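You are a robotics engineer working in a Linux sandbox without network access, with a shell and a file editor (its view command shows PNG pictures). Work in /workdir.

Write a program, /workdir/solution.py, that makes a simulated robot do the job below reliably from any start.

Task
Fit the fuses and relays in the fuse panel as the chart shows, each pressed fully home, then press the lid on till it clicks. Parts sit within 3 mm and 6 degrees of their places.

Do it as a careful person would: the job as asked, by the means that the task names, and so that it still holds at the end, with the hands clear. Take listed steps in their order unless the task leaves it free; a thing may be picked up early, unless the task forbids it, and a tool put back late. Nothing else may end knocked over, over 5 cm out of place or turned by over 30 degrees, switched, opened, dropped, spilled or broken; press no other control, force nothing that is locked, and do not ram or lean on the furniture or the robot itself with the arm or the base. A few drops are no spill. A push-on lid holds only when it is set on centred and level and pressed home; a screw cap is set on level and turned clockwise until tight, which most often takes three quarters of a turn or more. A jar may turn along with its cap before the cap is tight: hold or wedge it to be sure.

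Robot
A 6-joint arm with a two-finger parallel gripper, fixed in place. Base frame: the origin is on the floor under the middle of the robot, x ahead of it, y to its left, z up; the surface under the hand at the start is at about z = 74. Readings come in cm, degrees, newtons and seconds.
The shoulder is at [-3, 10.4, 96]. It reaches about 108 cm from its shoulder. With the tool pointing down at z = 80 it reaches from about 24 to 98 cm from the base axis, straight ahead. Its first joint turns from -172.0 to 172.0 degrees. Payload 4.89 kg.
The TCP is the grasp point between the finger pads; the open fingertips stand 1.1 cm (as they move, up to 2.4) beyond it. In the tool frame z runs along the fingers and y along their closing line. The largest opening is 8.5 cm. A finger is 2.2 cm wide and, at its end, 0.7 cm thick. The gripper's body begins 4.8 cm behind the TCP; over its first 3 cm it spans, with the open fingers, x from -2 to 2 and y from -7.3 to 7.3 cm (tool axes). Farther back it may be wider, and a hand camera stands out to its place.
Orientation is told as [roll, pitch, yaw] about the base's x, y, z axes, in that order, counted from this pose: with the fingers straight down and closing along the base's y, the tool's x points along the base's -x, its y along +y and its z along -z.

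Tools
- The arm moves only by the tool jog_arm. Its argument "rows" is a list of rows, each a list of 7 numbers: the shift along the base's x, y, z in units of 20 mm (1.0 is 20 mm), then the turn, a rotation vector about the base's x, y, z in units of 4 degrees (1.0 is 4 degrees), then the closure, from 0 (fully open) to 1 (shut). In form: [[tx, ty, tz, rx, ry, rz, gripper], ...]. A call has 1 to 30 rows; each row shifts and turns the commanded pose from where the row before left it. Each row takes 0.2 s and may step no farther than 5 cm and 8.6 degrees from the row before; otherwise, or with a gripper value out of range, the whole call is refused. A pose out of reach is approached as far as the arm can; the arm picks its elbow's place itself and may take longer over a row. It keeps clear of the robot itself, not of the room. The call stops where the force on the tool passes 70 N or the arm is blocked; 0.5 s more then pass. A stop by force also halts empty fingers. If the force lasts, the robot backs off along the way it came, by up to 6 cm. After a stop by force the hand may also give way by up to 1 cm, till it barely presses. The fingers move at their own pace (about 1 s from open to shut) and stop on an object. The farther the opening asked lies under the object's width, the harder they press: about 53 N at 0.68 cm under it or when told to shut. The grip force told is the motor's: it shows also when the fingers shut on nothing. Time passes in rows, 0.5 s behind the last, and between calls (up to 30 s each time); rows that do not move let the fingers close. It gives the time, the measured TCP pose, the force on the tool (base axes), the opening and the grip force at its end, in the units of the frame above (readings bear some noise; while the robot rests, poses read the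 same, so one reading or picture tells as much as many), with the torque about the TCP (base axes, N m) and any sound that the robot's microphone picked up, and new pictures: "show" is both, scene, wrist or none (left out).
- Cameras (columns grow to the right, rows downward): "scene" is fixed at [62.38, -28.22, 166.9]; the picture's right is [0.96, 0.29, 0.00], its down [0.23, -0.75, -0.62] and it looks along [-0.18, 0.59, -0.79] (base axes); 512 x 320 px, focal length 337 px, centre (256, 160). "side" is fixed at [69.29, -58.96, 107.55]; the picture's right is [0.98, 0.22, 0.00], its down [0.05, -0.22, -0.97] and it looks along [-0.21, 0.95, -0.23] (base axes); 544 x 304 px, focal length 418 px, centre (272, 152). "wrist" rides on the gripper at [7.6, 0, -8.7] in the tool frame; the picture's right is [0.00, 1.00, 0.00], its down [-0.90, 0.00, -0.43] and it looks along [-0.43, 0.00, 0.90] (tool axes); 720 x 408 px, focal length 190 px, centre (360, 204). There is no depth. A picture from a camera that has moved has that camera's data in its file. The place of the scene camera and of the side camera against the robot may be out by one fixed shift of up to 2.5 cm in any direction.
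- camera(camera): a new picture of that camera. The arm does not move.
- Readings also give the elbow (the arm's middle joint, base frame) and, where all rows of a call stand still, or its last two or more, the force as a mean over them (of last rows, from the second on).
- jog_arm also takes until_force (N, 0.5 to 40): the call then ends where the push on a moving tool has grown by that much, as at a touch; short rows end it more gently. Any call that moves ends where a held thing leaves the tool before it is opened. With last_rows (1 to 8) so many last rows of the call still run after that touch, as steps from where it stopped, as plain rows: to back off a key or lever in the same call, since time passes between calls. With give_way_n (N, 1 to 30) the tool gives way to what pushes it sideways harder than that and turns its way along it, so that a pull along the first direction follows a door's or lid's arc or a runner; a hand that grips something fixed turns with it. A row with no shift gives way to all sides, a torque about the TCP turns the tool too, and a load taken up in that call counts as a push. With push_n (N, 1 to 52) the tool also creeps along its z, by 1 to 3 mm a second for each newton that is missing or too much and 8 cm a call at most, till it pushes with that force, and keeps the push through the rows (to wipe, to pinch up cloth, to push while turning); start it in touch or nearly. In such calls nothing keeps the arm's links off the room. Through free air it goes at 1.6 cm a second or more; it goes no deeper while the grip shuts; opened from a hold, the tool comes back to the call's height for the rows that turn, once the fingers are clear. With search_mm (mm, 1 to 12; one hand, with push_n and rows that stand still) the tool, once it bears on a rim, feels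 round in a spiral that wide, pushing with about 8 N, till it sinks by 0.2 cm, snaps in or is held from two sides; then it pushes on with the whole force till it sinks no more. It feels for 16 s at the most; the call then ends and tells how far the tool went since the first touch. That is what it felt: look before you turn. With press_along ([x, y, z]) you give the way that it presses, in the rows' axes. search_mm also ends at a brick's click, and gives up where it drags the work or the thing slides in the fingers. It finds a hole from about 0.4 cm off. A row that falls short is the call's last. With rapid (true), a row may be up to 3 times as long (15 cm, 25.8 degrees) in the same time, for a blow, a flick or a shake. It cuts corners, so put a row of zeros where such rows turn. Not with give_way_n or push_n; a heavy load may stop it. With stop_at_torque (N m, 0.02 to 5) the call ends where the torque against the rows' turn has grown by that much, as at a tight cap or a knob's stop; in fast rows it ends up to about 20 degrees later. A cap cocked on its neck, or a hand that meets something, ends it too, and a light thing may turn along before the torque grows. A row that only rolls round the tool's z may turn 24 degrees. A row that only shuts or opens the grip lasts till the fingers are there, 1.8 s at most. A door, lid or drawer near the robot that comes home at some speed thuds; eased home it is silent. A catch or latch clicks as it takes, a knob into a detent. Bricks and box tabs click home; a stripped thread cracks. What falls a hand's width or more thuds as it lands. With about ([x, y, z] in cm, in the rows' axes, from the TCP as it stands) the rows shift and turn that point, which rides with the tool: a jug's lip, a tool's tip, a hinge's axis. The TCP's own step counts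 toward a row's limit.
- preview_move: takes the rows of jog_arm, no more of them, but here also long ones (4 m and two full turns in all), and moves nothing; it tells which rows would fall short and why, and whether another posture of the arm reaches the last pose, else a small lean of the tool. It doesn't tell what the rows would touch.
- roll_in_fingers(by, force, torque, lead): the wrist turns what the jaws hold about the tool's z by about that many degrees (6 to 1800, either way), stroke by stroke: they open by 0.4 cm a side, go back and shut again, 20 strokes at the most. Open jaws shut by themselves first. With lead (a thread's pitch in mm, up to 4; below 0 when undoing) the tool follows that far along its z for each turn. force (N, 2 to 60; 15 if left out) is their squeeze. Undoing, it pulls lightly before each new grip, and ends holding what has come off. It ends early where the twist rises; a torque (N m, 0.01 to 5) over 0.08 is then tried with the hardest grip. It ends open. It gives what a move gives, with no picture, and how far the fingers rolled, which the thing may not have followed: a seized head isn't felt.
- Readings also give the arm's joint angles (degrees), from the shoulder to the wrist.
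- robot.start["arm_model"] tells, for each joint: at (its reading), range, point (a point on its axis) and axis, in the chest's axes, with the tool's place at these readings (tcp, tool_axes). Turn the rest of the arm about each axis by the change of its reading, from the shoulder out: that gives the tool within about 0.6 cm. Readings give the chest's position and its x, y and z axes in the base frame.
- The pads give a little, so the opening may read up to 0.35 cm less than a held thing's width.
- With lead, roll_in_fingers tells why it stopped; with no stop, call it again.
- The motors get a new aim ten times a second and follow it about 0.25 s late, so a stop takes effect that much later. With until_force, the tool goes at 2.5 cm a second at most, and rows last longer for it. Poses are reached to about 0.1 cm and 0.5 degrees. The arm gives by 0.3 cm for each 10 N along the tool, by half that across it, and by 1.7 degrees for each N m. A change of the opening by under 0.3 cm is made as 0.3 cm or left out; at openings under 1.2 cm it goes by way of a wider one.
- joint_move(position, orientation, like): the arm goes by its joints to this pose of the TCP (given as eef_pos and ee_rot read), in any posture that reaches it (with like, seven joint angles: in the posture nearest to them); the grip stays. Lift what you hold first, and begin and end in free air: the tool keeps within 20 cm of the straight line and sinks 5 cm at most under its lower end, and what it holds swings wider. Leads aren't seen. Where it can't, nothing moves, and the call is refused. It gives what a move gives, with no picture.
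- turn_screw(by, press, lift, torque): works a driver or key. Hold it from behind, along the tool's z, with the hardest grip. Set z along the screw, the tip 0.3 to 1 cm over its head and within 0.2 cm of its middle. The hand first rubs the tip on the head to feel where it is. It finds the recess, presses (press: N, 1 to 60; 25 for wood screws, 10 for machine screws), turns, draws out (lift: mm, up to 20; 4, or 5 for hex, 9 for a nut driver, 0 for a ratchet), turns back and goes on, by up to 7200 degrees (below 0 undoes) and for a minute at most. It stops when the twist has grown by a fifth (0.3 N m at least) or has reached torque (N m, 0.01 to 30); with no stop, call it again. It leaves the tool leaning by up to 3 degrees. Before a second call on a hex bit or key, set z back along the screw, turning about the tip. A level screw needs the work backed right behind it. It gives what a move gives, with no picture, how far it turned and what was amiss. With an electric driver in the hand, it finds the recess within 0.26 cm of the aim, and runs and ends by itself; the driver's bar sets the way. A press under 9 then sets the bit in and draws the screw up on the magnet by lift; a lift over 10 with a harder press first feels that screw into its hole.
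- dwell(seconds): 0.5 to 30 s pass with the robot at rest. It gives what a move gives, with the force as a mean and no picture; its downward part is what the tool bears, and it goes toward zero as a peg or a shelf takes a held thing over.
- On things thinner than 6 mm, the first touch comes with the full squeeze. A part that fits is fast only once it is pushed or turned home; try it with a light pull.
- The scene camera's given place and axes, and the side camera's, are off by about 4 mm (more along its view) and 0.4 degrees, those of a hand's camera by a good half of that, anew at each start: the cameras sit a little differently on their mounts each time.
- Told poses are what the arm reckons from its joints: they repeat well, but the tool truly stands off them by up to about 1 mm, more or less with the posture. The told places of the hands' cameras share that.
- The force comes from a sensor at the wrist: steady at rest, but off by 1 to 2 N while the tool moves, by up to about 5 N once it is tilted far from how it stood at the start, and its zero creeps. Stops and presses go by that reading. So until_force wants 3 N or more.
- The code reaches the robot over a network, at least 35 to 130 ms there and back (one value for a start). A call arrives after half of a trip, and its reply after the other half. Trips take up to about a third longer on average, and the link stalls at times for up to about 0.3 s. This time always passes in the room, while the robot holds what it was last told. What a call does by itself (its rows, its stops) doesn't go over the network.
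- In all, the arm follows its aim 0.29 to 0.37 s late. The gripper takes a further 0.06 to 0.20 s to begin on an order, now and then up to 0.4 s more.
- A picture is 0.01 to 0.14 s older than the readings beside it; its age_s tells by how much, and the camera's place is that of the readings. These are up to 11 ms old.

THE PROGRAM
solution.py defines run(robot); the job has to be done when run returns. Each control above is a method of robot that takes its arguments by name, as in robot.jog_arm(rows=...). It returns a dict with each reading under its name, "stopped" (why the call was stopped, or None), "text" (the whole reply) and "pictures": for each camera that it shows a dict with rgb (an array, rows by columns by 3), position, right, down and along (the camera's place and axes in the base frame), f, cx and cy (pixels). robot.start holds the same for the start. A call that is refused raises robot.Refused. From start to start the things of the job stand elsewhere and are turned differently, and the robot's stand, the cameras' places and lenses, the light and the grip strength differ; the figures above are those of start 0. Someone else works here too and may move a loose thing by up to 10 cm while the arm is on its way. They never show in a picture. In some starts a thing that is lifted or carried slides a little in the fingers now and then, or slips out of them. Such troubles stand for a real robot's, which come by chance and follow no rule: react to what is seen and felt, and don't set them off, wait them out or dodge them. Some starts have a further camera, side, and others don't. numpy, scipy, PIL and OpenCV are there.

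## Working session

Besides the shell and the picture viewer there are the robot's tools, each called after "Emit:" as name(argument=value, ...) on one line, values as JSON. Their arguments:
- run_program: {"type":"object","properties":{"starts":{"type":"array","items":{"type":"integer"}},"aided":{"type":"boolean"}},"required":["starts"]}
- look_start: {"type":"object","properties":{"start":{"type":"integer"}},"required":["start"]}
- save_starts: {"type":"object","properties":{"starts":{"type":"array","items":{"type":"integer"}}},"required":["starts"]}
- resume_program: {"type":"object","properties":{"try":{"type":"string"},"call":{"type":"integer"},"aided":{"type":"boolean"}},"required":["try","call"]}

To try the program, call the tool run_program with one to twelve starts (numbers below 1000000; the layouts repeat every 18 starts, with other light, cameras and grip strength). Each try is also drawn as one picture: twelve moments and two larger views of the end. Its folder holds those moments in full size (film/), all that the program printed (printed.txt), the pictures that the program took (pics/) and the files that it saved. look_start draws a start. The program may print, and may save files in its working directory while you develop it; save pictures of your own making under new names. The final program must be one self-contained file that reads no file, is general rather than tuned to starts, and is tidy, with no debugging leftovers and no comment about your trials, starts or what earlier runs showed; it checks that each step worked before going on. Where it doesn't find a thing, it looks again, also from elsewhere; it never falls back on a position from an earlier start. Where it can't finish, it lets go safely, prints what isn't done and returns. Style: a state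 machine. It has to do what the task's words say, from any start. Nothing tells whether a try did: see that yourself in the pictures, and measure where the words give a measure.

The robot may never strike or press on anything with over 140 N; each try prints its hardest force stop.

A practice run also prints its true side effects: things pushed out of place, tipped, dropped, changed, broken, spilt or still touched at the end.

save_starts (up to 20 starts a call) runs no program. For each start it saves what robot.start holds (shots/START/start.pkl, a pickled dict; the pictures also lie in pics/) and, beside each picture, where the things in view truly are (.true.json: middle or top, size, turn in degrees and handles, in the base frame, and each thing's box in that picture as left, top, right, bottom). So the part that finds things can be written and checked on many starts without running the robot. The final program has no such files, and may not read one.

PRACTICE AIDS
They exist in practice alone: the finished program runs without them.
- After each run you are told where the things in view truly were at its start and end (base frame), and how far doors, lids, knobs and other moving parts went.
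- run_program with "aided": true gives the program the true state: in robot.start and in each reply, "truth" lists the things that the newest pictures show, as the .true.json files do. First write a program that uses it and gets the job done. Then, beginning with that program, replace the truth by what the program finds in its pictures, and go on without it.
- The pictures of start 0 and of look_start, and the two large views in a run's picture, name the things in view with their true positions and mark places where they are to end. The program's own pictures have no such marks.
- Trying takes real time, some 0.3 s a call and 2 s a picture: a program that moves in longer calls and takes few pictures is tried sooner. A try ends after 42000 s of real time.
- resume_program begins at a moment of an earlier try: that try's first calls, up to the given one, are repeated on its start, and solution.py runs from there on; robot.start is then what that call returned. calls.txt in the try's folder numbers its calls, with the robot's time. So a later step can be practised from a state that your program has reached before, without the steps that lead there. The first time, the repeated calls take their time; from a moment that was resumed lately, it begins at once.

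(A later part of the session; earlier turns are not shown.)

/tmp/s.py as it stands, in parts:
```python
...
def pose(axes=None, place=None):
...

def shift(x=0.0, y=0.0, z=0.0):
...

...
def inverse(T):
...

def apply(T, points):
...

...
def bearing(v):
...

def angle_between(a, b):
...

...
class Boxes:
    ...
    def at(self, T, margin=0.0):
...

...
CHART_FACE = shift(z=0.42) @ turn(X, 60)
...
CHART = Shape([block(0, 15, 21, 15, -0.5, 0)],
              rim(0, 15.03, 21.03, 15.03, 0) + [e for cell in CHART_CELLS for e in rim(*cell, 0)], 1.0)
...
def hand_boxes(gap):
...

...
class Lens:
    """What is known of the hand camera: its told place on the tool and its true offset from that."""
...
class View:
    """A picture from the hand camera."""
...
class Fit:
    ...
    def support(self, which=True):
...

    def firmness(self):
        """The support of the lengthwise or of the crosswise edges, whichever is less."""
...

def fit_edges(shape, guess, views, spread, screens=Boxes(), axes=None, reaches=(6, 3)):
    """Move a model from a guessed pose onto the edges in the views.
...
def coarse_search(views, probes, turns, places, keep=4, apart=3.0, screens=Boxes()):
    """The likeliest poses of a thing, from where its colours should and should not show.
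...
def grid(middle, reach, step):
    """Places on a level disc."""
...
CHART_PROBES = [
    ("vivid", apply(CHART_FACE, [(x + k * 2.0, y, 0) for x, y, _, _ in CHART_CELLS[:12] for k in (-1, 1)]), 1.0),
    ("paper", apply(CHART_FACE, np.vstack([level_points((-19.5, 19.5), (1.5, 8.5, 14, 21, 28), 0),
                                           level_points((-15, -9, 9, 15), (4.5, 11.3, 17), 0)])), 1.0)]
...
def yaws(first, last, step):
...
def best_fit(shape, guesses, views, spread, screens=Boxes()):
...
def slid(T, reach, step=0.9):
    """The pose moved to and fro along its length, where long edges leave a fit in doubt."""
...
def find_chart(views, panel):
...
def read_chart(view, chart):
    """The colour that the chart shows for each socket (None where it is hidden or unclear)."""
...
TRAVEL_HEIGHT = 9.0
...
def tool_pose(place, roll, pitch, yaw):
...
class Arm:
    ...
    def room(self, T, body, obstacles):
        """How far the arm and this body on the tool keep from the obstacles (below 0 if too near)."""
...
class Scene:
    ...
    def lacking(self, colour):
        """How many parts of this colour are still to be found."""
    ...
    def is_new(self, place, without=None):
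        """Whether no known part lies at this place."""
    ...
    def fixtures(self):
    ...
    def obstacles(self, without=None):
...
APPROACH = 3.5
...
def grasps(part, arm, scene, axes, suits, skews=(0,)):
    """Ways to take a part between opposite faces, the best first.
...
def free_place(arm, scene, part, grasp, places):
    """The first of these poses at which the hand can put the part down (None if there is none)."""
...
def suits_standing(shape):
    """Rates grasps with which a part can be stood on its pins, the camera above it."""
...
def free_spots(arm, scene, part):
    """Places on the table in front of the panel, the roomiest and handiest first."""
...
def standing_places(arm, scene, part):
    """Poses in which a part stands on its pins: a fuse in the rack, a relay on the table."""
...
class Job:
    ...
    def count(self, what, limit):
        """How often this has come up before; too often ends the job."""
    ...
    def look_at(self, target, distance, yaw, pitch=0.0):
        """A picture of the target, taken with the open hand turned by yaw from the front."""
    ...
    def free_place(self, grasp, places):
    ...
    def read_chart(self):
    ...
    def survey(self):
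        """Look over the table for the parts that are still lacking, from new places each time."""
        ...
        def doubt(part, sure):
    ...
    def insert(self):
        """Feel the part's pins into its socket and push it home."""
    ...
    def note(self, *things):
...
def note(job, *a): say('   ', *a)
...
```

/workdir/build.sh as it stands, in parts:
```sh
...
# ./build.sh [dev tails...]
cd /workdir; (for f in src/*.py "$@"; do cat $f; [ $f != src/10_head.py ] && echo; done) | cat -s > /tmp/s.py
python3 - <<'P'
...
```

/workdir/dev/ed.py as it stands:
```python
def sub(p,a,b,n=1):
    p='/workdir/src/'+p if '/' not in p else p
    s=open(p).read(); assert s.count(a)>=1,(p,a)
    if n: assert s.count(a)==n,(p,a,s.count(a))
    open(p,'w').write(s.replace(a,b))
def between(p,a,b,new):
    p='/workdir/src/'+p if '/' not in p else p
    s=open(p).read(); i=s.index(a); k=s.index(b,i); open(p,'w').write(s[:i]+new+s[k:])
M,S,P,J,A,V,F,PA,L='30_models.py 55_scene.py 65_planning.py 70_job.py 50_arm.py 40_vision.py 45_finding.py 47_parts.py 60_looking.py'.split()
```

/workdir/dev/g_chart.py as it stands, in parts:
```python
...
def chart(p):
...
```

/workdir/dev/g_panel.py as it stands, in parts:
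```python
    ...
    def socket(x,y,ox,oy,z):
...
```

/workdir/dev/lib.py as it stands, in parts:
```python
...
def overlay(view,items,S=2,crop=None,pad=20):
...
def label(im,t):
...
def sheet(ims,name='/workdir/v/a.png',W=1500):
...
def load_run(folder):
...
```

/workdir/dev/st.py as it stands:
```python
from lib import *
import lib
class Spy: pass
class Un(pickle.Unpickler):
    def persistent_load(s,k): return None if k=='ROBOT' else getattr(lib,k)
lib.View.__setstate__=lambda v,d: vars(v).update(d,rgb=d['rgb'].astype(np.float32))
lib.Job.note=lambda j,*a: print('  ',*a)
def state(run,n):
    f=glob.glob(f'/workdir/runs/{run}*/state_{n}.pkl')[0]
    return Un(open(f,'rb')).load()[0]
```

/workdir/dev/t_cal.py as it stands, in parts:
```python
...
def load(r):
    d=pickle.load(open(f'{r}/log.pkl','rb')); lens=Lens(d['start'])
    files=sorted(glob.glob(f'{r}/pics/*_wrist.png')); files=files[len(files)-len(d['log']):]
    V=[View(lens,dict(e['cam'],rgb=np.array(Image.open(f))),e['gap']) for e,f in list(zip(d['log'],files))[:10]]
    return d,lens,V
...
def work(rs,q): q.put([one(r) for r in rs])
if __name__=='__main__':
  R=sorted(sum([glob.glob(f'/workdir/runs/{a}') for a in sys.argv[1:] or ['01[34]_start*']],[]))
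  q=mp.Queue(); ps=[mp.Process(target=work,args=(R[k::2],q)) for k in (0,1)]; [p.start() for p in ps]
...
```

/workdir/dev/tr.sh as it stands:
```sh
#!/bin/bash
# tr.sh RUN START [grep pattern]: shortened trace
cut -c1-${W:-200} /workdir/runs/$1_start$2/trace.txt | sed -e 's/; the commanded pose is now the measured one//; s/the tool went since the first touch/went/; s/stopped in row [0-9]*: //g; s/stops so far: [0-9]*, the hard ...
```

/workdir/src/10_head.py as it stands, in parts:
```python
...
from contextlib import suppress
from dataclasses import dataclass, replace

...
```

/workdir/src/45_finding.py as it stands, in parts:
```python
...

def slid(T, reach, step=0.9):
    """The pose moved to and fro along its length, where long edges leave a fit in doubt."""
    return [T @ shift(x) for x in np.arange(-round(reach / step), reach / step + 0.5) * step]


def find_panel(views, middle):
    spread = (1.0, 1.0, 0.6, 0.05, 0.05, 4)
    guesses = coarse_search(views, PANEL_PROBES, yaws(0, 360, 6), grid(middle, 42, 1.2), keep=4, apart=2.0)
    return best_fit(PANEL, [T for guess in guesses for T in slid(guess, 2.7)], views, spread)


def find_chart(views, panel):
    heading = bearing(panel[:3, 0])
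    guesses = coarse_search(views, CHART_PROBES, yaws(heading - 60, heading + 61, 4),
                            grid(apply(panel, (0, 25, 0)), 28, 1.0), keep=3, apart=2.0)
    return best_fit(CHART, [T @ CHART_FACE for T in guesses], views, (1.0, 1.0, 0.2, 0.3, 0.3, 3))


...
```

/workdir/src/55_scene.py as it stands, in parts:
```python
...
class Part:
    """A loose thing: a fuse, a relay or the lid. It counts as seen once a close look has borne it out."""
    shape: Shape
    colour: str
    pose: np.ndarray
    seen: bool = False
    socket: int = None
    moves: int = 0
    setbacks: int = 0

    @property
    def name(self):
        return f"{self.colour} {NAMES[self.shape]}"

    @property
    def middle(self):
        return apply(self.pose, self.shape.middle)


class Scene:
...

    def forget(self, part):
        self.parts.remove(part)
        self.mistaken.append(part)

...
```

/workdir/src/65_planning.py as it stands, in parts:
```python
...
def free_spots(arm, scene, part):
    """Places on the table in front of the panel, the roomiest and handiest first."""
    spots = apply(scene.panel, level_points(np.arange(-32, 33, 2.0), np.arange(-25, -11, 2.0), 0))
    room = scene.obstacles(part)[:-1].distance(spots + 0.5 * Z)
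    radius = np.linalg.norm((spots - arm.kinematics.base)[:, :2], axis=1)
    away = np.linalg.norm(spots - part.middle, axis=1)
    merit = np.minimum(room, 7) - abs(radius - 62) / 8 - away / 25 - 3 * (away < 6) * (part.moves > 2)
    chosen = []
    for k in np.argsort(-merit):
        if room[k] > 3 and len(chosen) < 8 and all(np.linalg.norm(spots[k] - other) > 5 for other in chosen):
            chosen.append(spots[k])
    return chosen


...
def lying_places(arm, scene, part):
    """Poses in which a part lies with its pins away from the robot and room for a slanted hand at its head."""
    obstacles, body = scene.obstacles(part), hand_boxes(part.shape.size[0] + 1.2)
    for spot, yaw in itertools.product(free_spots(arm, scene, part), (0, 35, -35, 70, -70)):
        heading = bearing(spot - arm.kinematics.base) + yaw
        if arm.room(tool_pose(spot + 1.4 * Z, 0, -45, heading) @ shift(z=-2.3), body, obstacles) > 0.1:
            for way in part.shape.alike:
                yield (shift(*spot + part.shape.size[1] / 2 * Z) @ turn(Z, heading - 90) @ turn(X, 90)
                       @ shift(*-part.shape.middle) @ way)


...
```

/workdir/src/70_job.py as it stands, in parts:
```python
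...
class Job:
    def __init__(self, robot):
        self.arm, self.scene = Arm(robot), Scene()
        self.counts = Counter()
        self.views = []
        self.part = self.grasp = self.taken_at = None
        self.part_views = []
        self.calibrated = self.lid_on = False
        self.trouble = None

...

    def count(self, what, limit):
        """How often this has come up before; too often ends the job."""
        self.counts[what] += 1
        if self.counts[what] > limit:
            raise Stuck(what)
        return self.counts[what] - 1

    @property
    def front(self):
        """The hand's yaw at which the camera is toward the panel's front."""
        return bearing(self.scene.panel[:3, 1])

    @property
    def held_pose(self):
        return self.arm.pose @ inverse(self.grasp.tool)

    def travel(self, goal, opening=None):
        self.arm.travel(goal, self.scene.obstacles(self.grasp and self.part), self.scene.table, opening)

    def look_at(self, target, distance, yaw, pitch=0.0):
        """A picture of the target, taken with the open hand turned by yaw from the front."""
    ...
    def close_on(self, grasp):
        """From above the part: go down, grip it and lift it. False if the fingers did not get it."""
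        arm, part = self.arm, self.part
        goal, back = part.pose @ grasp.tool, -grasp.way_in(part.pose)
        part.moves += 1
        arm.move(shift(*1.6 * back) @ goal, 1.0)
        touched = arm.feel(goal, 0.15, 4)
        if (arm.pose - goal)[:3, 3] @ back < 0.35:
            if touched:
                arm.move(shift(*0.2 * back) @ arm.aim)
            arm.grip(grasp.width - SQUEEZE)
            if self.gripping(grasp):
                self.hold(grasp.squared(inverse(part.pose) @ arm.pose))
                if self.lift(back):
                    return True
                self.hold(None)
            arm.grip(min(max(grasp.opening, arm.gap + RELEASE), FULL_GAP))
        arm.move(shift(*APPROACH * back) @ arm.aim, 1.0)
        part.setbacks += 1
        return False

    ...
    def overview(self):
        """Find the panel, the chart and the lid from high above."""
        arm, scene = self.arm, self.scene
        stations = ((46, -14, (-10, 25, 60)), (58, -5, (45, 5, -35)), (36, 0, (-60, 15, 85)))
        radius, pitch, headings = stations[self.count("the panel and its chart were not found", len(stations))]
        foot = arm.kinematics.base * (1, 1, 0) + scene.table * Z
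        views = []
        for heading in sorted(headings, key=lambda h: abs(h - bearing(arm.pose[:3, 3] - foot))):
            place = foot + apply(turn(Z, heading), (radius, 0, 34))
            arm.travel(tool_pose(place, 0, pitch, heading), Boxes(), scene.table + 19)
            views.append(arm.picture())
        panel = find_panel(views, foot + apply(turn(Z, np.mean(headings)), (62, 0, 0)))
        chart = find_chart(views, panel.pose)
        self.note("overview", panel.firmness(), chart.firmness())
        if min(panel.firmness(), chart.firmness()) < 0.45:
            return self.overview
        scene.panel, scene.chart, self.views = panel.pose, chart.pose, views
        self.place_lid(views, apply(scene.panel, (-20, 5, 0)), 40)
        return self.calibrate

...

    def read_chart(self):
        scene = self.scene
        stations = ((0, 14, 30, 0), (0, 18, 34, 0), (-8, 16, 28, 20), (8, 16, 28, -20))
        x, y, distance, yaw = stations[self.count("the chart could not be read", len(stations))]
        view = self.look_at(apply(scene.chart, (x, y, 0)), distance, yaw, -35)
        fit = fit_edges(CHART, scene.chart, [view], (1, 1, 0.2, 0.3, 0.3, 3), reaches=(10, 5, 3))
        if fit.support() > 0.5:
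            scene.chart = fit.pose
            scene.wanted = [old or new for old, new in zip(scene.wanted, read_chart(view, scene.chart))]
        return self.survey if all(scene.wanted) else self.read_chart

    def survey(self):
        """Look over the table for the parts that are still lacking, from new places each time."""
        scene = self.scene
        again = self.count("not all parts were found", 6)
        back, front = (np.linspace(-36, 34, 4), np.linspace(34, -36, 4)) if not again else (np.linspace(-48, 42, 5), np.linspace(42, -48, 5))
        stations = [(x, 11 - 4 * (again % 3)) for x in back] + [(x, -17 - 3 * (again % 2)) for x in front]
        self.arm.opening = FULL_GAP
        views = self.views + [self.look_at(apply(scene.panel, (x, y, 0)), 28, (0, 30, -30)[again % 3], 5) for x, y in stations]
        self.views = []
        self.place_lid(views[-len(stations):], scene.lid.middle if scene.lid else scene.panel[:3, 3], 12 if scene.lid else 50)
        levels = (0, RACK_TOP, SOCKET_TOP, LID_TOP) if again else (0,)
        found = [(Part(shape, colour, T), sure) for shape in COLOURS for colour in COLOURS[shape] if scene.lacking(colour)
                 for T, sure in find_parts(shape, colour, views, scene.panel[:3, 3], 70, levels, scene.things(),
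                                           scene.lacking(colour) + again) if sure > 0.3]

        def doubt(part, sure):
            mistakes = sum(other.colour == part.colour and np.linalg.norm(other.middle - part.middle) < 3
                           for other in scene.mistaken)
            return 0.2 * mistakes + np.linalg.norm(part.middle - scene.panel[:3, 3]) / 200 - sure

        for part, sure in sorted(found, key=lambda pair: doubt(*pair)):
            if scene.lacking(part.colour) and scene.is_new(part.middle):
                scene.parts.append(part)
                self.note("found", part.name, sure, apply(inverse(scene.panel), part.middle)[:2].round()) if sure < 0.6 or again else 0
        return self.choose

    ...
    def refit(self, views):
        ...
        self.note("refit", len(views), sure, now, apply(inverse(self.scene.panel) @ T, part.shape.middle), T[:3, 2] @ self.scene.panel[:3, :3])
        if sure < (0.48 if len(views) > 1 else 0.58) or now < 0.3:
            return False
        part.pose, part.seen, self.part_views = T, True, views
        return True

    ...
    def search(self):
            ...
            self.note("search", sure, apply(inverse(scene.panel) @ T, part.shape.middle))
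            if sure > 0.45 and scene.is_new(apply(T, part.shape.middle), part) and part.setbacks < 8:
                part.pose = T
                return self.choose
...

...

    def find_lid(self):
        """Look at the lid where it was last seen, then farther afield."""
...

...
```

```bash
cd /workdir/dev && cat > /tmp/t.py <<'E'
import sys; sys.path.insert(0,'/workdir/dev')
from st import *
ims=[]
for run,pics in (('015_start44',(1,2,11,12,13,14)),('015_start26',(11,12))):
    d,lens,V=load_run('/workdir/runs/'+run)
    C=d['res']['chart']; print(C[:3,3], apply(inverse(d['res']['panel']),C[:3,3]))
    for p in pics:
        v=V[p-1]; fit=fit_edges(CHART,C,[v],(1, 1, 0.2, 0.3, 0.3, 3), reaches=(10, 5, 3))
        print(run,p,round(fit.support(),2),round(fit.firmness(),2),(fit.pose-C)[:3,3],np.linalg.norm(v.eye-apply(C,(0,15,0))),read_chart(v,fit.pose))
        ims.append(label(overlay(v,[(CHART,fit.pose,(0,255,255))],S=1),f'{run} {p}'))
sheet(ims)
E
OMP_NUM_THREADS=1 python3 /tmp/t.py
```

```text
[82.69 47.47 75.62] [ 0.32 16.47  1.57]
015_start44 1 0.74 0.63 [ 0.88  0.02 -0.76] 78.87525945845664 [None, 'yellow', 'red', 'yellow', 'orange', 'green', None, None, 'green', 'blue', 'yellow', 'red', None, None, None, 'purple']
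015_start44 2 0.73 0.57 [-0.12  0.55 -0.58] 66.06380918971257 [None, 'yellow', None, 'yellow', 'orange', None, None, 'orange', None, None, 'yellow', None, None, 'white', None, None]
015_start44 11 0.35 0.26 [ 0.2   0.26 -0.1 ] 28.90414836094793 [None, 'yellow', None, 'yellow', 'orange', 'green', None, 'orange', None, 'blue', 'yellow', 'red', 'white', 'white', None, 'white']
015_start44 12 0.39 0.27 [ 0.13  0.54 -0.3 ] 33.837094862053604 [None, 'yellow', None, 'yellow', 'orange', 'green', None, 'orange', None, None, 'orange', 'red', 'white', 'white', 'white', 'white']
015_start44 13 0.31 0.25 [ 0.37  0.37 -0.24] 26.223936407329877 [None, 'yellow', None, 'yellow', 'orange', 'green', None, 'orange', None, 'blue', 'yellow', 'red', 'white', 'white', None, 'white']
015_start44 14 0.35 0.27 [ 0.67  0.03 -0.1 ] 26.93103909575503 [None, 'yellow', 'red', 'yellow', 'orange', None, None, 'orange', 'green', 'blue', 'yellow', None, 'black', 'brown', None, 'white']
[87.8  43.49 74.52] [ 6.84 17.33  0.51]
015_start26 11 0.91 0.9 [ 0.02 -0.01 -0.03] 29.442164851000264 ['yellow', 'red', 'yellow', 'orange', 'green', 'blue', 'orange', 'green', 'blue', 'yellow', 'red', 'green', 'black', 'brown', 'purple', 'white']
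015_start26 12 0.91 0.9 [ 0.01  0.01 -0.01] 34.450134257504345 ['yellow', 'red', 'yellow', 'orange', 'green', 'blue', 'orange', 'green', 'blue', 'yellow', 'red', 'green', 'black', 'brown', 'purple', 'white']
```

View /workdir/v/a.png

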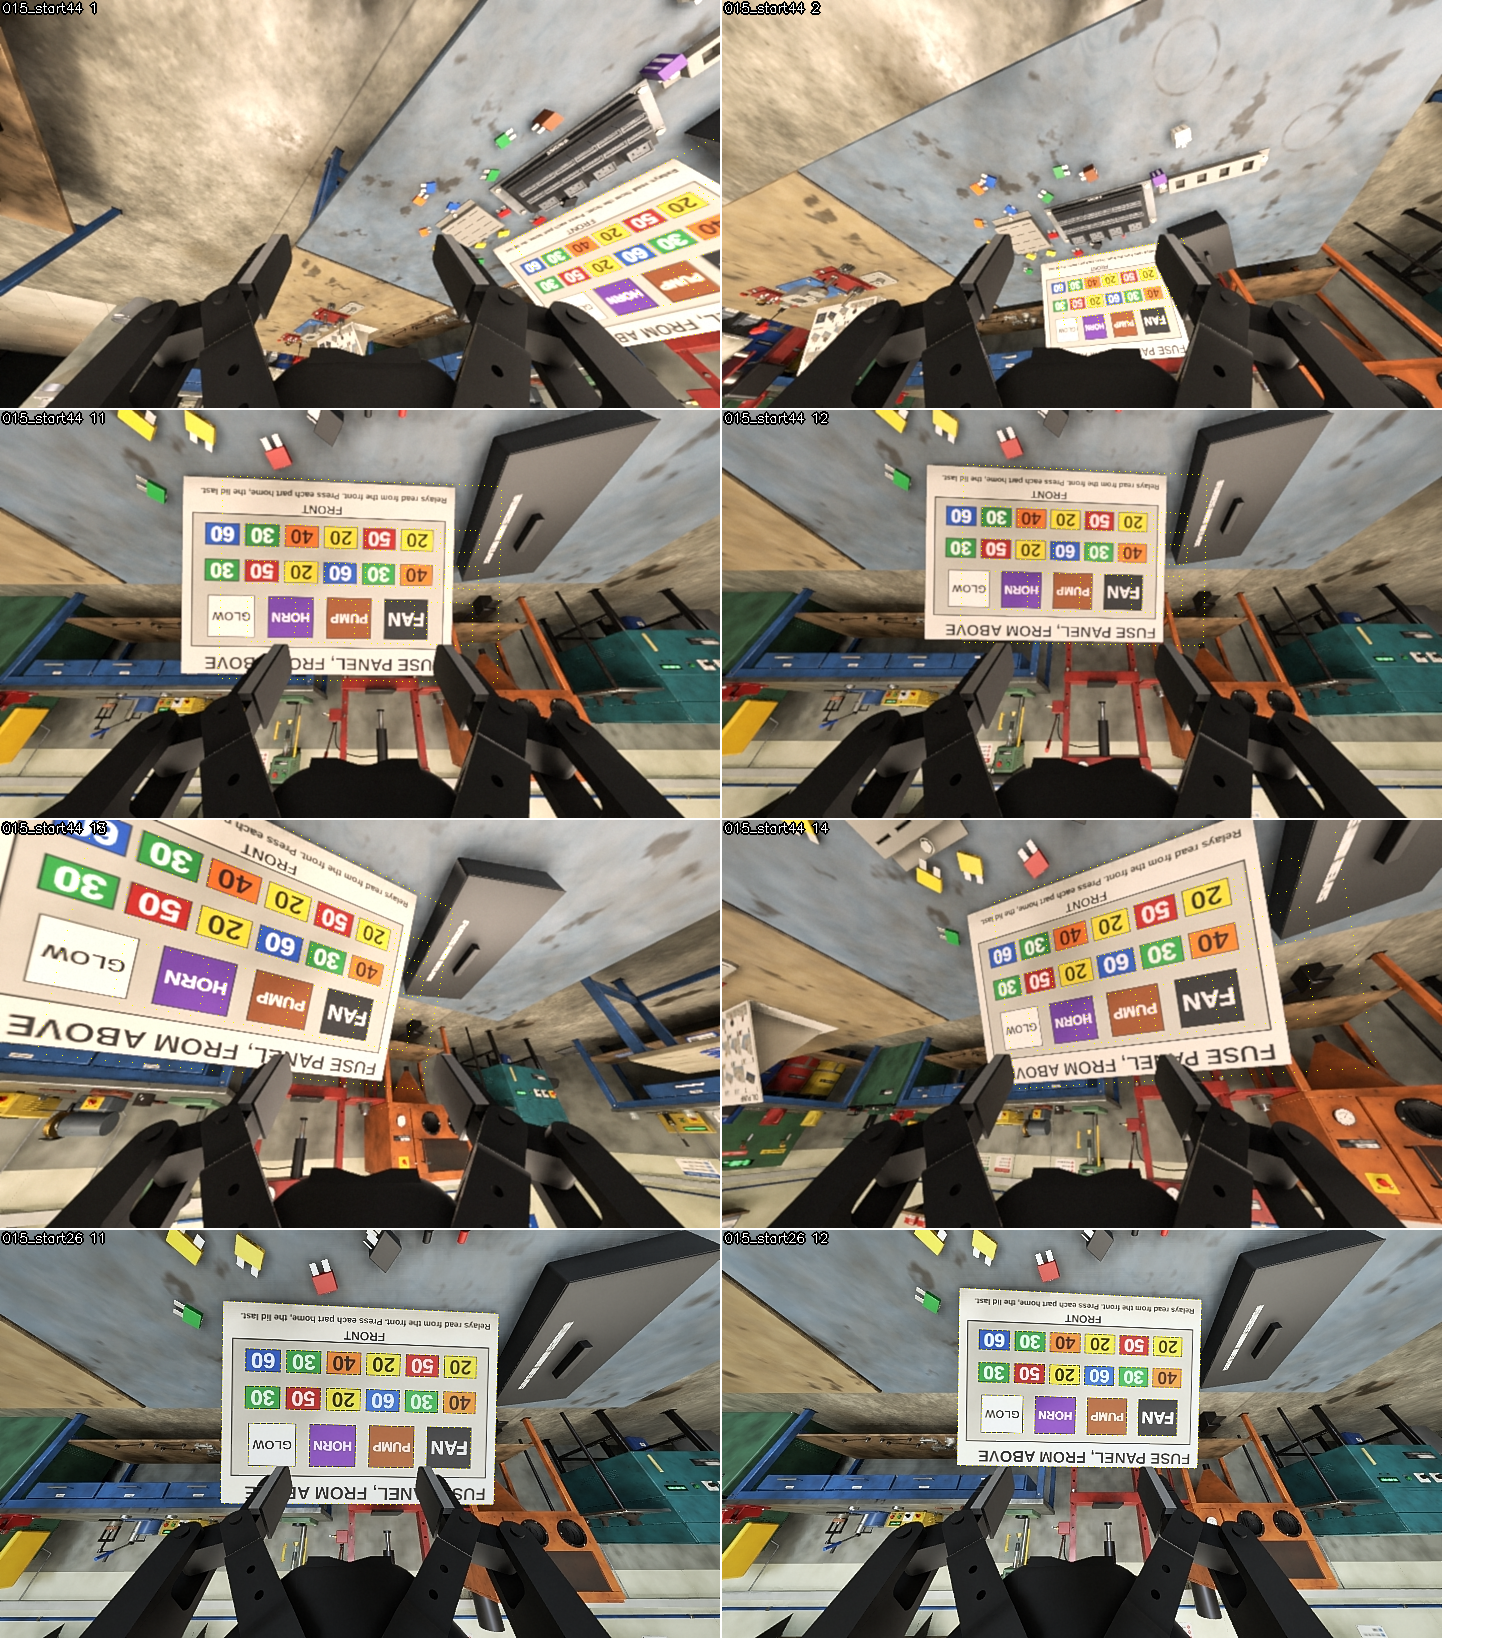

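```bash
cd /workdir && dev/tr.sh 015 19 | grep -A6 "black relay" | cut -c1-150 | head -110; dev/tr.sh 015 19 | grep -B3 -A3 "70 N"; dev/tr.sh 015 23 | grep -B12 -A3 "70 N"
```

```text
89 pic 29 t 236.7 inspect black relay set 0 mv 0
 refit 2 0.78 0.65 [-15.97 9.8 1.4 ] [-0.77 -0.64 -0. ]
93 pic 31 t 244.9 take black relay set 0 mv 0
 refit 3 0.87 1.02 [-15.97 9.8 1.4 ] [-0.77 -0.64 -0. ]
 grasp lay 0 4.0 1.75 0.0
100 pic 32 t 266.0 lay black relay set 0 mv 1
 hold [-0.08 0.06 0.58] [1.79 0.77 0.42] 0.81 2.81
 call 104 touch [-0.4 0.7 0.4]
107 pic 33 t 280.2 choose
107 pic 33 t 280.2 inspect black relay set 0 mv 1
 refit 2 0.76 0.68 [-31.97 -15. 1.39] [0.39 -0.92 -0. ]
111 pic 35 t 288.5 take black relay set 0 mv 1
 refit 3 0.72 0.67 [-31.98 -14.99 1.39] [0.38 -0.92 -0. ]
 grasp lay 0 4.0 1.77 10.0
118 pic 36 t 305.7 lay black relay set 0 mv 2
 hold [0.04 0.04 0.58] [-0. -0.03 -0. ] 0.73 2.81
 call 122 touch [-1.3 1. 0.1]
125 pic 37 t 316.6 choose
125 pic 37 t 316.6 inspect black relay set 0 mv 2
 refit 2 0.77 0.71 [-31.93 -15.05 1.39] [0.38 -0.92 -0. ]
129 pic 39 t 324.9 take black relay set 0 mv 2
 refit 3 0.74 0.69 [-31.93 -15.04 1.39] [0.38 -0.93 -0. ]
 grasp lay 0 4.0 1.77 10.0
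136 pic 40 t 341.9 lay black relay set 0 mv 3
 hold [0.03 0.04 0.07] [-0.02 -0.09 0.02] 0.81 2.81
 call 140 touch [-0.3 0.7 0.3]
143 pic 41 t 355.7 choose
143 pic 41 t 355.7 inspect black relay set 0 mv 3
 refit 2 0.83 0.79 [-32.06 -21.01 1.39] [-0.17 -0.99 -0. ]
147 pic 43 t 363.2 take black relay set 0 mv 3
 refit 3 0.83 0.85 [-32.05 -21.01 1.39] [-0.16 -0.99 -0. ]
 grasp lay 0 4.0 1.79 0.01
154 pic 44 t 380.1 lay black relay set 0 mv 4
 hold [-0.01 0.03 0.05] [-0.03 -0.1 -0.02] 0.81 2.81
 call 158 touch [-0.3 0.6 0. ]
161 pic 45 t 393.5 choose
161 pic 45 t 393.5 inspect black relay set 0 mv 4
 refit 2 0.75 0.7 [-31.97 -14.97 1.39] [0.37 -0.93 -0. ]
165 pic 47 t 401.9 take black relay set 0 mv 4
 refit 3 0.74 0.7 [-31.97 -14.97 1.39] [0.37 -0.93 -0. ]
 grasp lay 0 4.0 1.77 10.01
172 pic 48 t 418.8 lay black relay set 0 mv 5
 hold [-0.02 0.04 0.08] [-0.03 -0.09 0.04] 0.78 2.81
 call 176 touch [-0.6 0.5 0.4]
179 pic 49 t 432.9 choose
179 pic 49 t 432.9 inspect black relay set 0 mv 5
 refit 2 0.83 0.79 [-32.07 -21.04 1.39] [-0.17 -0.99 -0. ]
183 pic 51 t 440.4 take black relay set 0 mv 5
 refit 3 0.83 0.86 [-32.06 -21.04 1.39] [-0.17 -0.99 -0. ]
 grasp lay 0 4.0 1.79 0.01
190 pic 52 t 457.1 lay black relay set 0 mv 6
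 hold [-0. 0.04 0.06] [0.02 -0.1 -0.02] 0.79 2.81
 call 194 touch [-0.5 1. -0.4]
197 pic 53 t 470.4 choose
197 pic 53 t 470.4 inspect black relay set 0 mv 6
 refit 2 0.79 0.71 [-31.95 -14.99 1.39] [0.38 -0.93 -0. ]
201 pic 55 t 478.8 take black relay set 0 mv 6
 refit 3 0.73 0.63 [-31.94 -14.99 1.39] [0.38 -0.93 -0. ]
 grasp lay 0 4.0 1.77 10.01
208 pic 56 t 496.0 lay black relay set 0 mv 7
 hold [-0.01 0.04 0.05] [-0.01 -0.1 -0.01] 0.77 2.81
 call 212 touch [-0.3 1.1 0.1]
215 pic 57 t 509.4 choose
215 pic 57 t 509.4 inspect black relay set 0 mv 7
 refit 2 0.85 0.83 [-31.98 -21.02 1.39] [-0.17 -0.99 -0. ]
219 pic 59 t 517.0 take black relay set 0 mv 7
 refit 3 0.86 0.86 [-31.98 -21.03 1.39] [-0.17 -0.99 -0. ]
 grasp lay 0 4.0 1.79 0.01
226 pic 60 t 533.6 lay black relay set 0 mv 8
 hold [0. 0.05 0.04] [0.03 -0.1 -0.03] 0.78 2.81
 call 230 touch [-0.3 1.1 0.6]
233 pic 61 t 547.2 choose
233 pic 61 t 547.2 inspect black relay set 0 mv 8
 refit 2 0.75 0.69 [-31.95 -14.99 1.39] [0.38 -0.93 -0. ]
237 pic 63 t 555.6 take black relay set 0 mv 8
 refit 3 0.74 0.69 [-31.95 -14.99 1.39] [0.38 -0.93 -0. ]
 grasp lay 0 4.0 1.77 10.01
244 pic 64 t 572.4 lay black relay set 0 mv 9
 hold [-0.01 0.04 0.07] [-0.01 -0.1 -0. ] 0.76 2.81
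250 pic 65 t 584.2 choose
250 pic 65 t 584.2 inspect black relay set 0 mv 9
 refit 2 0.86 0.8 [-32.01 -20.97 1.39] [-0.17 -0.99 -0. ]
254 pic 67 t 591.8 take black relay set 0 mv 9
 refit 3 0.87 0.88 [-32. -20.97 1.39] [-0.17 -0.99 -0. ]
 grasp lay 0 4.0 1.79 0.0
261 pic 68 t 608.7 lay black relay set 0 mv 10
 hold [0.02 0.04 0.05] [-0.02 -0.09 -0.04] 0.79 2.81
 call 265 touch [-0.6 0.8 0.5]
268 pic 69 t 621.9 choose
268 pic 69 t 621.9 inspect black relay set 0 mv 10
 refit 2 0.76 0.72 [-32.04 -15. 1.39] [0.37 -0.93 -0. ]
272 pic 71 t 630.3 take black relay set 0 mv 10
 refit 3 0.72 0.67 [-32.03 -15.01 1.39] [0.38 -0.93 -0. ]
 grasp lay 0 4.0 1.77 10.01
279 pic 72 t 647.0 lay black relay set 0 mv 11
 hold [-0.01 0.04 0.04] [-0.02 -0.1 -0. ] 0.78 2.81
 call 283 touch [-1. 0.8 0.3]
286 pic 73 t 660.4 choose
286 pic 73 t 660.4 inspect black relay set 0 mv 11
 refit 2 0.86 0.79 [-32.07 -21. 1.39] [-0.16 -0.99 -0. ]
290 pic 75 t 667.9 take black relay set 0 mv 11
 refit 3 0.86 0.88 [-32.06 -21. 1.39] [-0.16 -0.99 -0. ]
 grasp lay 0 4.0 1.79 0.0
297 pic 76 t 684.9 lay black relay set 0 mv 12
 hold [0.02 0.06 0.03] [0.07 -0.1 0.02] 0.78 2.81
 call 301 touch [-0.4 1.2 0.5]
304 pic 77 t 698.2 choose
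304 pic 77 t 698.2 inspect black relay set 0 mv 12
 refit 2 0.77 0.69 [-31.97 -14.94 1.39] [0.37 -0.93 -0. ]
308 pic 79 t 706.6 take black relay set 0 mv 12
1091 pic 245 t 2531.9 confirm purple relay set 0 mv 2
 seated purple relay 0.82 0.41
 call 1096 touch [-0.7 1.4 0.4]
 call 1099 heard: snap | the force on the tool passed its limit at 70 N (the readings are from after the stop) [-10.14 1.76 42.91]
 pressed 0.05 [-10.14 1.76 42.91] heard: snap
1100 pic 246 t 2553.2 choose
1100 pic 246 t 2553.2 finish purple relay set 0 mv 2
381 pic 88 t 968.5 insert purple relay set 0 mv 3
 hold [-0.08 -0.01 0.02] [-0.03 0.07 0. ] 0.6 2.81
 line up [0.01 0.01 0. ] 0.8
 touch [0.06 -0.02 0.99]
 mark 385
 call 386 went: [0.09, -0.29, -0.45] | SANK [-0.15 -0.33
 sought [0.13 -0.05 0.51] [-0.15 -0.33 9.05] 
 call 387 touch [-3.2 0. 4.2]
 pushed [0.13 -0.04 0.42] [-3.2 0. 4.2] 
389 pic 89 t 993.7 confirm purple relay set 0 mv 3
 seated purple relay 0.47 0.25
 call 393 touch [0. 1.1 2.1]
 call 395 heard: snap | the force on the tool passed its limit at 70 N (the readings are from after the stop) [-6.69 1.89 35.33]
 pressed 0.11 [-6.69 1.89 35.33] heard: snap
396 pic 90 t 1007.2 choose
396 pic 90 t 1007.2 inspect yellow fuse set 0 mv 0
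```

```bash
cd /workdir/dev && cat > /tmp/t.py <<'E'
import sys; sys.path.insert(0,'/workdir/dev')
from st import *
job=state('015_start19',125)
arm,scene=job.arm,job.scene
part=job.part; print(part.name, part.middle, np.linalg.norm((part.middle-arm.kinematics.base)[:2]), part.pose[:3,2], bearing(part.middle-arm.kinematics.base))
t=time.time()
G=list(grasps(part, arm, scene, (0,1), suits_standing(part.shape))); print(len(G), time.time()-t)
places=standing_places(arm,scene,part)
print([apply(inverse(scene.panel),s)[:2] for s in free_spots(arm,scene,part)])
for g in G: print(g.merit, angle_between((part.pose@g.tool)[:3,2],-Z), job.free_place(g,places) is not None)
obst=scene.obstacles(part)
for sl in (30,40,45,50,55,60):
    T=tool_pose(part.middle,0,-sl,bearing(-part.pose[:3,2]))@shift(z=-2.3)
    print(sl,[round(arm.room(shift(z=u)@T,hand_boxes(4.0),obst),2) for u in (0,0.8,2,3.5,5.5)])
E
OMP_NUM_THREADS=1 python3 /tmp/t.py
```

```text
black relay [23.33 41.05 75.43] 44.54516161202168 [-0.39 -0.92 -0.  ] 67.13680628524078
0 0.42830991744995117
[array([-32., -15.]), array([-28., -19.]), array([-26., -13.]), array([-32., -23.]), array([-26., -25.]), array([ 32., -25.]), array([  4., -23.]), array([ 20., -15.])]
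30 [np.float64(0.94), np.float64(1.74), 2.0, 2.0, 2.0]
40 [np.float64(0.78), np.float64(1.58), -inf, -inf, -inf]
45 [np.float64(0.7), -inf, -inf, -inf, -inf]
50 [np.float64(0.63), -inf, -inf, -inf, -inf]
55 [-inf, -inf, -inf, -inf, -inf]
60 [-inf, -inf, -inf, -inf, -inf]
```

```bash
cd /workdir && cat runs/01[45]_*/trace.txt | awk '/ take /{k=$8} /grasp stand/{print k, int($6/5+0.5)*5}' | sort | uniq -c | tr '\n' ';'; cat > /tmp/e.py <<'E'
import sys; sys.path.insert(0,'/workdir/dev')
from ed import *
between(F,'def slid(','def find_panel','''def slid(T, reach, step=0.9):
    """The pose moved to and fro along its length, where long or repeated edges leave a fit in doubt."""
    return [T @ shift(x) for x in np.arange(-round(reach / step), reach / step + 0.5) * step]


''')
sub(F,'''    return best_fit(CHART, [T @ CHART_FACE for T in guesses], views, (1.0, 1.0, 0.2, 0.3, 0.3, 3))
''','''    guesses = [T @ CHART_FACE for guess in guesses for T in slid(guess, 6, 3)]
    return best_fit(CHART, guesses, views, (1.0, 1.0, 0.2, 0.3, 0.3, 3))
''')
between(J,'    def read_chart(self):','    def survey(self):','''    def read_chart(self):
        """Read the chart from close by, until two pictures agree on every socket."""
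        scene = self.scene
        stations = ((0, 14, 30, 0), (0, 18, 34, 0), (-8, 16, 28, 20), (8, 16, 28, -20), (0, 16, 26, 0), (0, 12, 36, 10))
        x, y, distance, yaw = stations[self.count("the chart could not be read", len(stations))]
        view = self.look_at(apply(scene.chart, (x, y, 0)), distance, yaw, -35)
        fit = find_chart([view], scene.panel)
        self.note("chart", fit.firmness(), (fit.pose - scene.chart)[:3, 3])
        if fit.firmness() > 0.65:
            scene.chart = fit.pose
            self.readings.append(read_chart(view, scene.chart))
            scene.wanted = [next((colour for colour in read if colour and read.count(colour) > 1), None)
                            for read in zip(*self.readings)]
        return self.survey if all(scene.wanted) else self.read_chart

''')
sub(J,'''        self.views = []
        self.part = self.grasp''','''        self.views, self.readings = [], []
        self.part = self.grasp''')
E
python3 /tmp/e.py; cat > dev/t_chart.py <<'E'
from lib import *
import multiprocessing as mp
cv2.setNumThreads(1)
TRUE='yellow red yellow orange green blue orange green blue yellow red green black brown purple white'.split()
def one(r):
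    d=pickle.load(open(f'{r}/log.pkl','rb')); lens=Lens(d['start'])
    files=sorted(glob.glob(f'{r}/pics/*_wrist.png')); files=files[len(files)-len(d['log']):]
    V=[(e['tag'],View(lens,dict(e['cam'],rgb=np.array(Image.open(f))),e['gap'])) for e,f in list(zip(d['log'],files))[:14]]
    P=d['res']['panel']; t=time.time()
    ov=find_chart([v for t_,v in V[:3]],P); t=time.time()-t
    lens.offset=d['res']['offset']; out=''
    for tag,v in V:
        if tag=='read_chart':
            f=find_chart([v],P); w=read_chart(v,f.pose)
            out+=f" | {f.firmness():.2f} {apply(inverse(f.pose),ov.pose[:3,3])} {'ok' if w==TRUE else [(a,b) for a,b in zip(w,TRUE) if a!=b]}"
    return f"{r[-11:]} ov {ov.firmness():.2f} t {t:.1f}"+out
def work(rs,q): q.put([one(r) for r in rs])
if __name__=='__main__':
  R=sorted(sum([glob.glob(f'/workdir/runs/{a}') for a in sys.argv[1:] or ['01[345]_start*']],[]))
  q=mp.Queue(); ps=[mp.Process(target=work,args=(R[k::2],q)) for k in (0,1)]; [p.start() for p in ps]
  print('\n'.join(sorted(q.get()+q.get())))
E
cd dev; OMP_NUM_THREADS=1 timeout 550 python3 t_chart.py
```

```text
      1 fuse 25;      2 fuse 30;      2 fuse 35;    307 fuse 40;      3 fuse 45;      3 fuse 50;      2 relay 0;      1 relay 10;     57 relay 40;      1 relay 45;     32 relay 50;/013_start0 ov 0.83 t 0.8 | 0.91 [-0.03  0.22  0.47] ok
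/013_start1 ov 0.74 t 1.0 | 0.90 [-0.17 -0.05  0.19] ok
/013_start2 ov 0.83 t 0.9 | 0.92 [-0.03 -0.42  0.26] ok
/013_start3 ov 0.79 t 1.0 | 0.90 [ 0.15 -0.3  -0.18] ok
/013_start5 ov 0.78 t 0.9 | 0.91 [ 0.12 -0.08 -0.01] ok
/013_start8 ov 0.72 t 0.9 | 0.90 [-0.32 -0.17  0.58] ok
/014_start4 ov 0.85 t 0.9 | 0.90 [-0.02  0.03 -0.1 ] ok
/014_start6 ov 0.79 t 1.2 | 0.91 [-0.21  0.06  0.63] ok
/014_start7 ov 0.81 t 1.2 | 0.90 [ 0.04 -0.01 -0.08] ok
/014_start9 ov 0.59 t 1.0 | 0.90 [ 0.07 -0.47  0.17] ok
014_start10 ov 0.78 t 1.0 | 0.90 [ 0.36  0.06 -0.27] ok
014_start11 ov 0.74 t 1.1 | 0.91 [ 0.51 -0.38  0.32] ok
014_start12 ov 0.73 t 1.1 | 0.91 [-0.12  0.55  0.4 ] ok
014_start13 ov 0.81 t 0.9 | 0.91 [ 0.18 -0.16 -0.11] ok
014_start14 ov 0.85 t 1.1 | 0.91 [ 0.02  0.04 -0.08] ok
014_start15 ov 0.81 t 1.0 | 0.45 [ 6.18 -0.08  0.14] [(None, 'yellow'), ('yellow', 'red'), ('red', 'yellow'), ('yellow', 'orange'), ('orange', 'green'), ('green', 'blue'), (None, 'orange'), ('orange', 'green'), ('green', 'blue'), ('blue', 'yellow'), ('yellow', 'red'), ('red', 'green')]
014_start18 ov 0.80 t 0.9 | 0.92 [0.16 0.02 0.6 ] ok
014_start26 ov 0.53 t 1.1
015_start13 ov 0.81 t 0.9 | 0.91 [ 0.16 -0.15 -0.14] ok
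015_start16 ov 0.72 t 1.0 | 0.91 [ 0.09  0.09 -0.6 ] ok
015_start17 ov 0.81 t 1.1 | 0.91 [0.21 0.08 0.19] ok
015_start19 ov 0.86 t 1.1 | 0.89 [-0.1   0.08  0.07] ok
015_start20 ov 0.65 t 0.9 | 0.90 [-0.01 -0.3   0.35] ok
015_start21 ov 0.87 t 1.0 | 0.89 [-0.15  0.02  0.36] ok
015_start23 ov 0.85 t 1.1 | 0.91 [ 0.05  0.35 -0.12] ok
015_start26 ov 0.52 t 1.1 | 0.90 [ 1.1  -0.22 -0.89] ok | 0.90 [ 1.12 -0.24 -0.9 ] ok
015_start29 ov 0.66 t 1.1 | 0.90 [0.4  0.12 0.06] ok
015_start31 ov 0.59 t 0.9 | 0.91 [-0.11  0.04 -0.09] ok
015_start36 ov 0.83 t 0.9 | 0.91 [ 0.24  0.06 -0.05] ok
015_start44 ov 0.53 t 1.1 | 0.91 [0.27 0.25 0.37] ok | 0.89 [0.28 0.24 0.36] ok | 0.88 [0.29 0.26 0.38] [(None, 'white')] | 0.90 [0.29 0.23 0.37] ok
```

```bash
cd /workdir && cat > /tmp/e.py <<'E'
import sys; sys.path.insert(0,'/workdir/dev')
from ed import *
between(F,'def find_chart(','def find_lid','''def find_chart(views, panel, hint=None):
    heading = bearing(panel[:3, 0])
    guesses = coarse_search(views, CHART_PROBES, yaws(heading - 60, heading + 61, 4),
                            grid(apply(panel, (0, 25, 0)), 28, 1.0), keep=4, apart=2.0)
    guesses = [T @ CHART_FACE for T in guesses] + ([] if hint is None else [hint])
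    return best_fit(CHART, [T for guess in guesses for T in slid(guess, 6, 2)], views, (1.0, 1.0, 0.2, 0.3, 0.3, 3))


''')
sub(J,'find_chart([view], scene.panel)','find_chart([view], scene.panel, scene.chart)')
sub(J,'''        if min(panel.firmness(), chart.firmness()) < 0.45:
''','''        if min(panel.firmness(), chart.firmness()) < 0.4:
''')
sub(J,'''        stations = ((46, -14, (-10, 25, 60)), (58, -5, (45, 5, -35)), (36, 0, (-60, 15, 85)))
''','''        stations = ((46, -14, (-10, 25, 60)), (58, -5, (45, 20, -5)), (52, -10, (-35, 10, 40)), (36, 0, (-60, 15, 85)))
''')
# phantoms
sub(S,'''    def forget(self, part):''','''    def is_possible(self, shape, T):
        """Whether a part in this pose would have its middle clear of the fixtures and of the fitted parts."""
        fitted = [part.shape.solid.at(part.pose) for part in self.parts if part.socket is not None]
        return sum(fitted, self.fixtures()).distance(apply(T, shape.middle))[0] > shape.size.min() / 4

    def forget(self, part):''')
sub(J,'''        if sure < (0.48 if len(views) > 1 else 0.58) or now < 0.3:
''','''        if sure < (0.48 if len(views) > 1 else 0.58) or now < 0.3 or not self.scene.is_possible(part.shape, T):
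''')
sub(J,'''scene.lacking(colour) + again) if sure > 0.3]''','''scene.lacking(colour) + again)
                 if sure > 0.3 and scene.is_possible(shape, T)]''')
sub(J,'''            if sure > 0.45 and scene.is_new(apply(T, part.shape.middle), part) and part.setbacks < 8:
''','''            if (sure > 0.45 and part.setbacks < 8 and scene.is_possible(part.shape, T)
                    and scene.is_new(apply(T, part.shape.middle), part)):
''')
# places
sub(S,'''    moves: int = 0
''','''    taken_from: list = field(default_factory=list)
''')
sub('10_head.py','import dataclass, replace','import dataclass, field, replace')
sub(S,'''    @property
    def name(self):''','''    @property
    def moves(self):
        return len(self.taken_from)

    @property
    def name(self):''')
sub(J,'''        part.moves += 1
''','''        part.taken_from.append(part.middle)
''')
sub(P,'''    away = np.linalg.norm(spots - part.middle, axis=1)
    merit = np.minimum(room, 7) - abs(radius - 62) / 8 - away / 25 - 3 * (away < 6) * (part.moves > 2)
''','''    merit = np.minimum(room, 7) - abs(radius - 62) / 6 - np.linalg.norm(spots - part.middle, axis=1) / 25
    for place in part.taken_from[2:]:
        merit -= 3 * (np.linalg.norm(spots - place, axis=1) < 8)
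''')
sub(P,'''        if arm.room(tool_pose(spot + 1.4 * Z, 0, -45, heading) @ shift(z=-2.3), body, obstacles) > 0.1:
''','''        hand = tool_pose(spot + 1.4 * Z, 0, -45, heading) @ shift(z=-2.3)
        if all(arm.room(shift(z=up) @ hand, body, obstacles) > 0.1 for up in (0, APPROACH, TRAVEL_HEIGHT)):
''')
E
python3 /tmp/e.py; sed -i 's/f=find_chart(\[v\],P)/f=find_chart([v],P,ov.pose)/' dev/t_chart.py; cd dev; OMP_NUM_THREADS=1 timeout 550 python3 t_chart.py | awk '{print}' | grep -v "ov 0.[6-9].*0.[89][0-9] [^|]* ok$"; grep -n "moves" ../src/*.py
```

```text
/014_start9 ov 0.59 t 1.7 | 0.91 [ 0.09 -0.44  0.16] ok
014_start26 ov 0.54 t 1.8
015_start26 ov 0.54 t 1.7 | 0.90 [ 0.14 -0.14 -0.48] ok | 0.90 [ 0.16 -0.16 -0.48] ok
015_start44 ov 0.53 t 1.8 | 0.91 [0.27 0.25 0.37] ok | 0.89 [0.28 0.24 0.36] ok | 0.88 [0.29 0.26 0.37] [(None, 'white')] | 0.90 [0.29 0.23 0.37] ok
../src/55_scene.py:21:    def moves(self):
../src/70_job.py:253:        hopeful = [part for part in loose if part.setbacks < 12 and part.moves < 18]
../src/70_job.py:583:        self.count("too many moves went wrong", 60)
```

```bash
cd /workdir && dev/tr.sh 015 21 | grep -A5 "yellow fuse set [1-9]" | cut -c1-140 | head -120
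```

```text
48 pic 21 t 138.0 inspect yellow fuse set 1 mv 1
 refit 2 1.0 0.96 [16.47 -3.47 0.45] [-0.65 0.76 0. ]
52 pic 23 t 145.6 take yellow fuse set 1 mv 1
 refit 3 0.98 0.98 [16.46 -3.48 0.44] [-0.65 0.76 0. ]
 grasp lay 2 4.63 -0.72 0.0
60 pic 24 t 165.7 choose
60 pic 24 t 165.7 inspect yellow fuse set 2 mv 2
 refit 2 0.97 0.99 [16.58 -3.59 0.44] [-0.66 0.75 0. ]
64 pic 26 t 174.1 take yellow fuse set 2 mv 2
 refit 3 0.97 0.95 [16.58 -3.59 0.44] [-0.66 0.75 0. ]
 grasp lay 2 4.63 -0.89 0.0
 call 69 touch [-1.1 0. -0.4]
73 pic 27 t 195.9 choose
73 pic 27 t 195.9 inspect black relay set 0 mv 0
--
754 pic 162 t 1849.6 inspect yellow fuse set 3 mv 3
 refit 2 0.98 0.97 [16.62 -3.89 0.44] [-0.66 0.75 0. ]
758 pic 164 t 1857.5 take yellow fuse set 3 mv 3
 refit 3 0.99 0.98 [16.63 -3.89 0.44] [-0.66 0.75 0. ]
 refit 3 0.97 0.93 [16.64 -3.89 0.44] [-0.66 0.75 0. ]
 grasp lay 2 5.8 -0.02 0.0
768 pic 166 t 1885.2 choose
768 pic 166 t 1885.2 inspect yellow fuse set 4 mv 4
 refit 2 0.97 0.95 [16.63 -4.02 0.44] [-0.65 0.76 0. ]
772 pic 168 t 1893.8 take yellow fuse set 4 mv 4
 refit 3 0.96 0.93 [16.63 -4.02 0.44] [-0.64 0.77 0. ]
 grasp lay 2 4.63 -1.06 20.0
780 pic 169 t 1913.2 choose
780 pic 169 t 1913.2 inspect yellow fuse set 5 mv 5
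 refit 2 0.96 0.95 [16.74 -4.43 0.44] [-0.59 0.81 0. ]
784 pic 171 t 1921.5 take yellow fuse set 5 mv 5
784 pic 171 t 1921.5 drag yellow fuse set 6 mv 5
 drag [-12.12 -7. 0. ] 0.0
 call 787 touch [-0.1 1.6 0. ]
789 pic 171 t 1943.2 choose
789 pic 171 t 1943.2 inspect yellow fuse set 6 mv 5
 refit 2 1.0 1.0 [13.81 -17.32 0.43] [-0.44 0.9 0. ]
793 pic 173 t 1950.8 take yellow fuse set 6 mv 5
 refit 3 1.01 1.0 [13.81 -17.32 0.43] [-0.44 0.9 0. ]
 grasp lay 0 4.12 1.16 0.0
800 pic 174 t 1963.7 lay yellow fuse set 6 mv 6
 hold [0.05 0.02 0.09] [0.02 0.02 -0.02] 0.84 2.92
807 pic 175 t 1980.7 choose
807 pic 175 t 1980.7 inspect yellow fuse set 6 mv 6
 refit 2 0.96 0.97 [19.93 -18.92 0.44] [-0.09 -1. -0. ]
811 pic 177 t 1991.5 take yellow fuse set 6 mv 6
 refit 3 0.91 0.9 [19.93 -18.94 0.43] [-0.09 -1. -0. ]
 grasp stand 0 4.12 -0.46 40.0
818 pic 178 t 2006.8 stand yellow fuse set 6 mv 7
 hold [0.1 0.03 -0.09] [-0.01 -0.02 -0.01] 0.87 2.89
 line up [0.03 -0.04 -0.02] 0.93
 call 823 touch [-0.4 1.4 0.6]
 rack touch [-0.01 -0.01 0.11]
 call 824 went: [0.18, -0.01, 0.0] [-1.34 0.21 7.26]
--
827 pic 179 t 2042.7 inspect yellow fuse set 6 mv 7
 refit 2 0.79 0.78 [21.23 1.68 2.83] [0. -0. 1.]
831 pic 181 t 2053.3 take yellow fuse set 6 mv 7
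 key 1
 refit 3 0.77 0.75 [21.23 1.69 2.83] [0. -0. 1.]
 key 1
 grasp insert 1 2.09 1.73 0.0
838 pic 182 t 2073.3 insert yellow fuse set 6 mv 8
 hold [-0.24 0.05 0.22] [0.01 -0.01 0.01] 0.61 0.88
 line up [0.02 -0.01 0.06] 0.81
 touch [-0.05 -0.01 0.97]
 mark 843
 call 844 went: [0.0, 0.0, -0.95] | heard: snap | SANK [
--
847 pic 183 t 2095.2 confirm yellow fuse set 6 mv 8
 seated yellow fuse 0.69 0.11
849 pic 184 t 2101.0 choose
849 pic 184 t 2101.0 check_panel yellow fuse set 6 mv 8
 seated green fuse 0.67 -0.01
 seated yellow fuse 0.69 -0.0
 seated orange fuse 0.72 -0.01
 seated yellow fuse 0.66 0.01
 seated green fuse 0.65 -0.02
--
853 pic 186 t 2107.9 find_lid yellow fuse set 6 mv 8
 lid refit 0.89 0.86
857 pic 188 t 2118.8 take_lid black lid set 0 mv 0
 lid hover 0.89 0.9 [-0. -0.01 0.01] 1 0 8.01
863 pic 189 t 2132.2 set_lid black lid set 0 mv 1
 hold [0.03 0. -0.1 ] [0.12 -0.01 -0.12] 0.54 1.19
```

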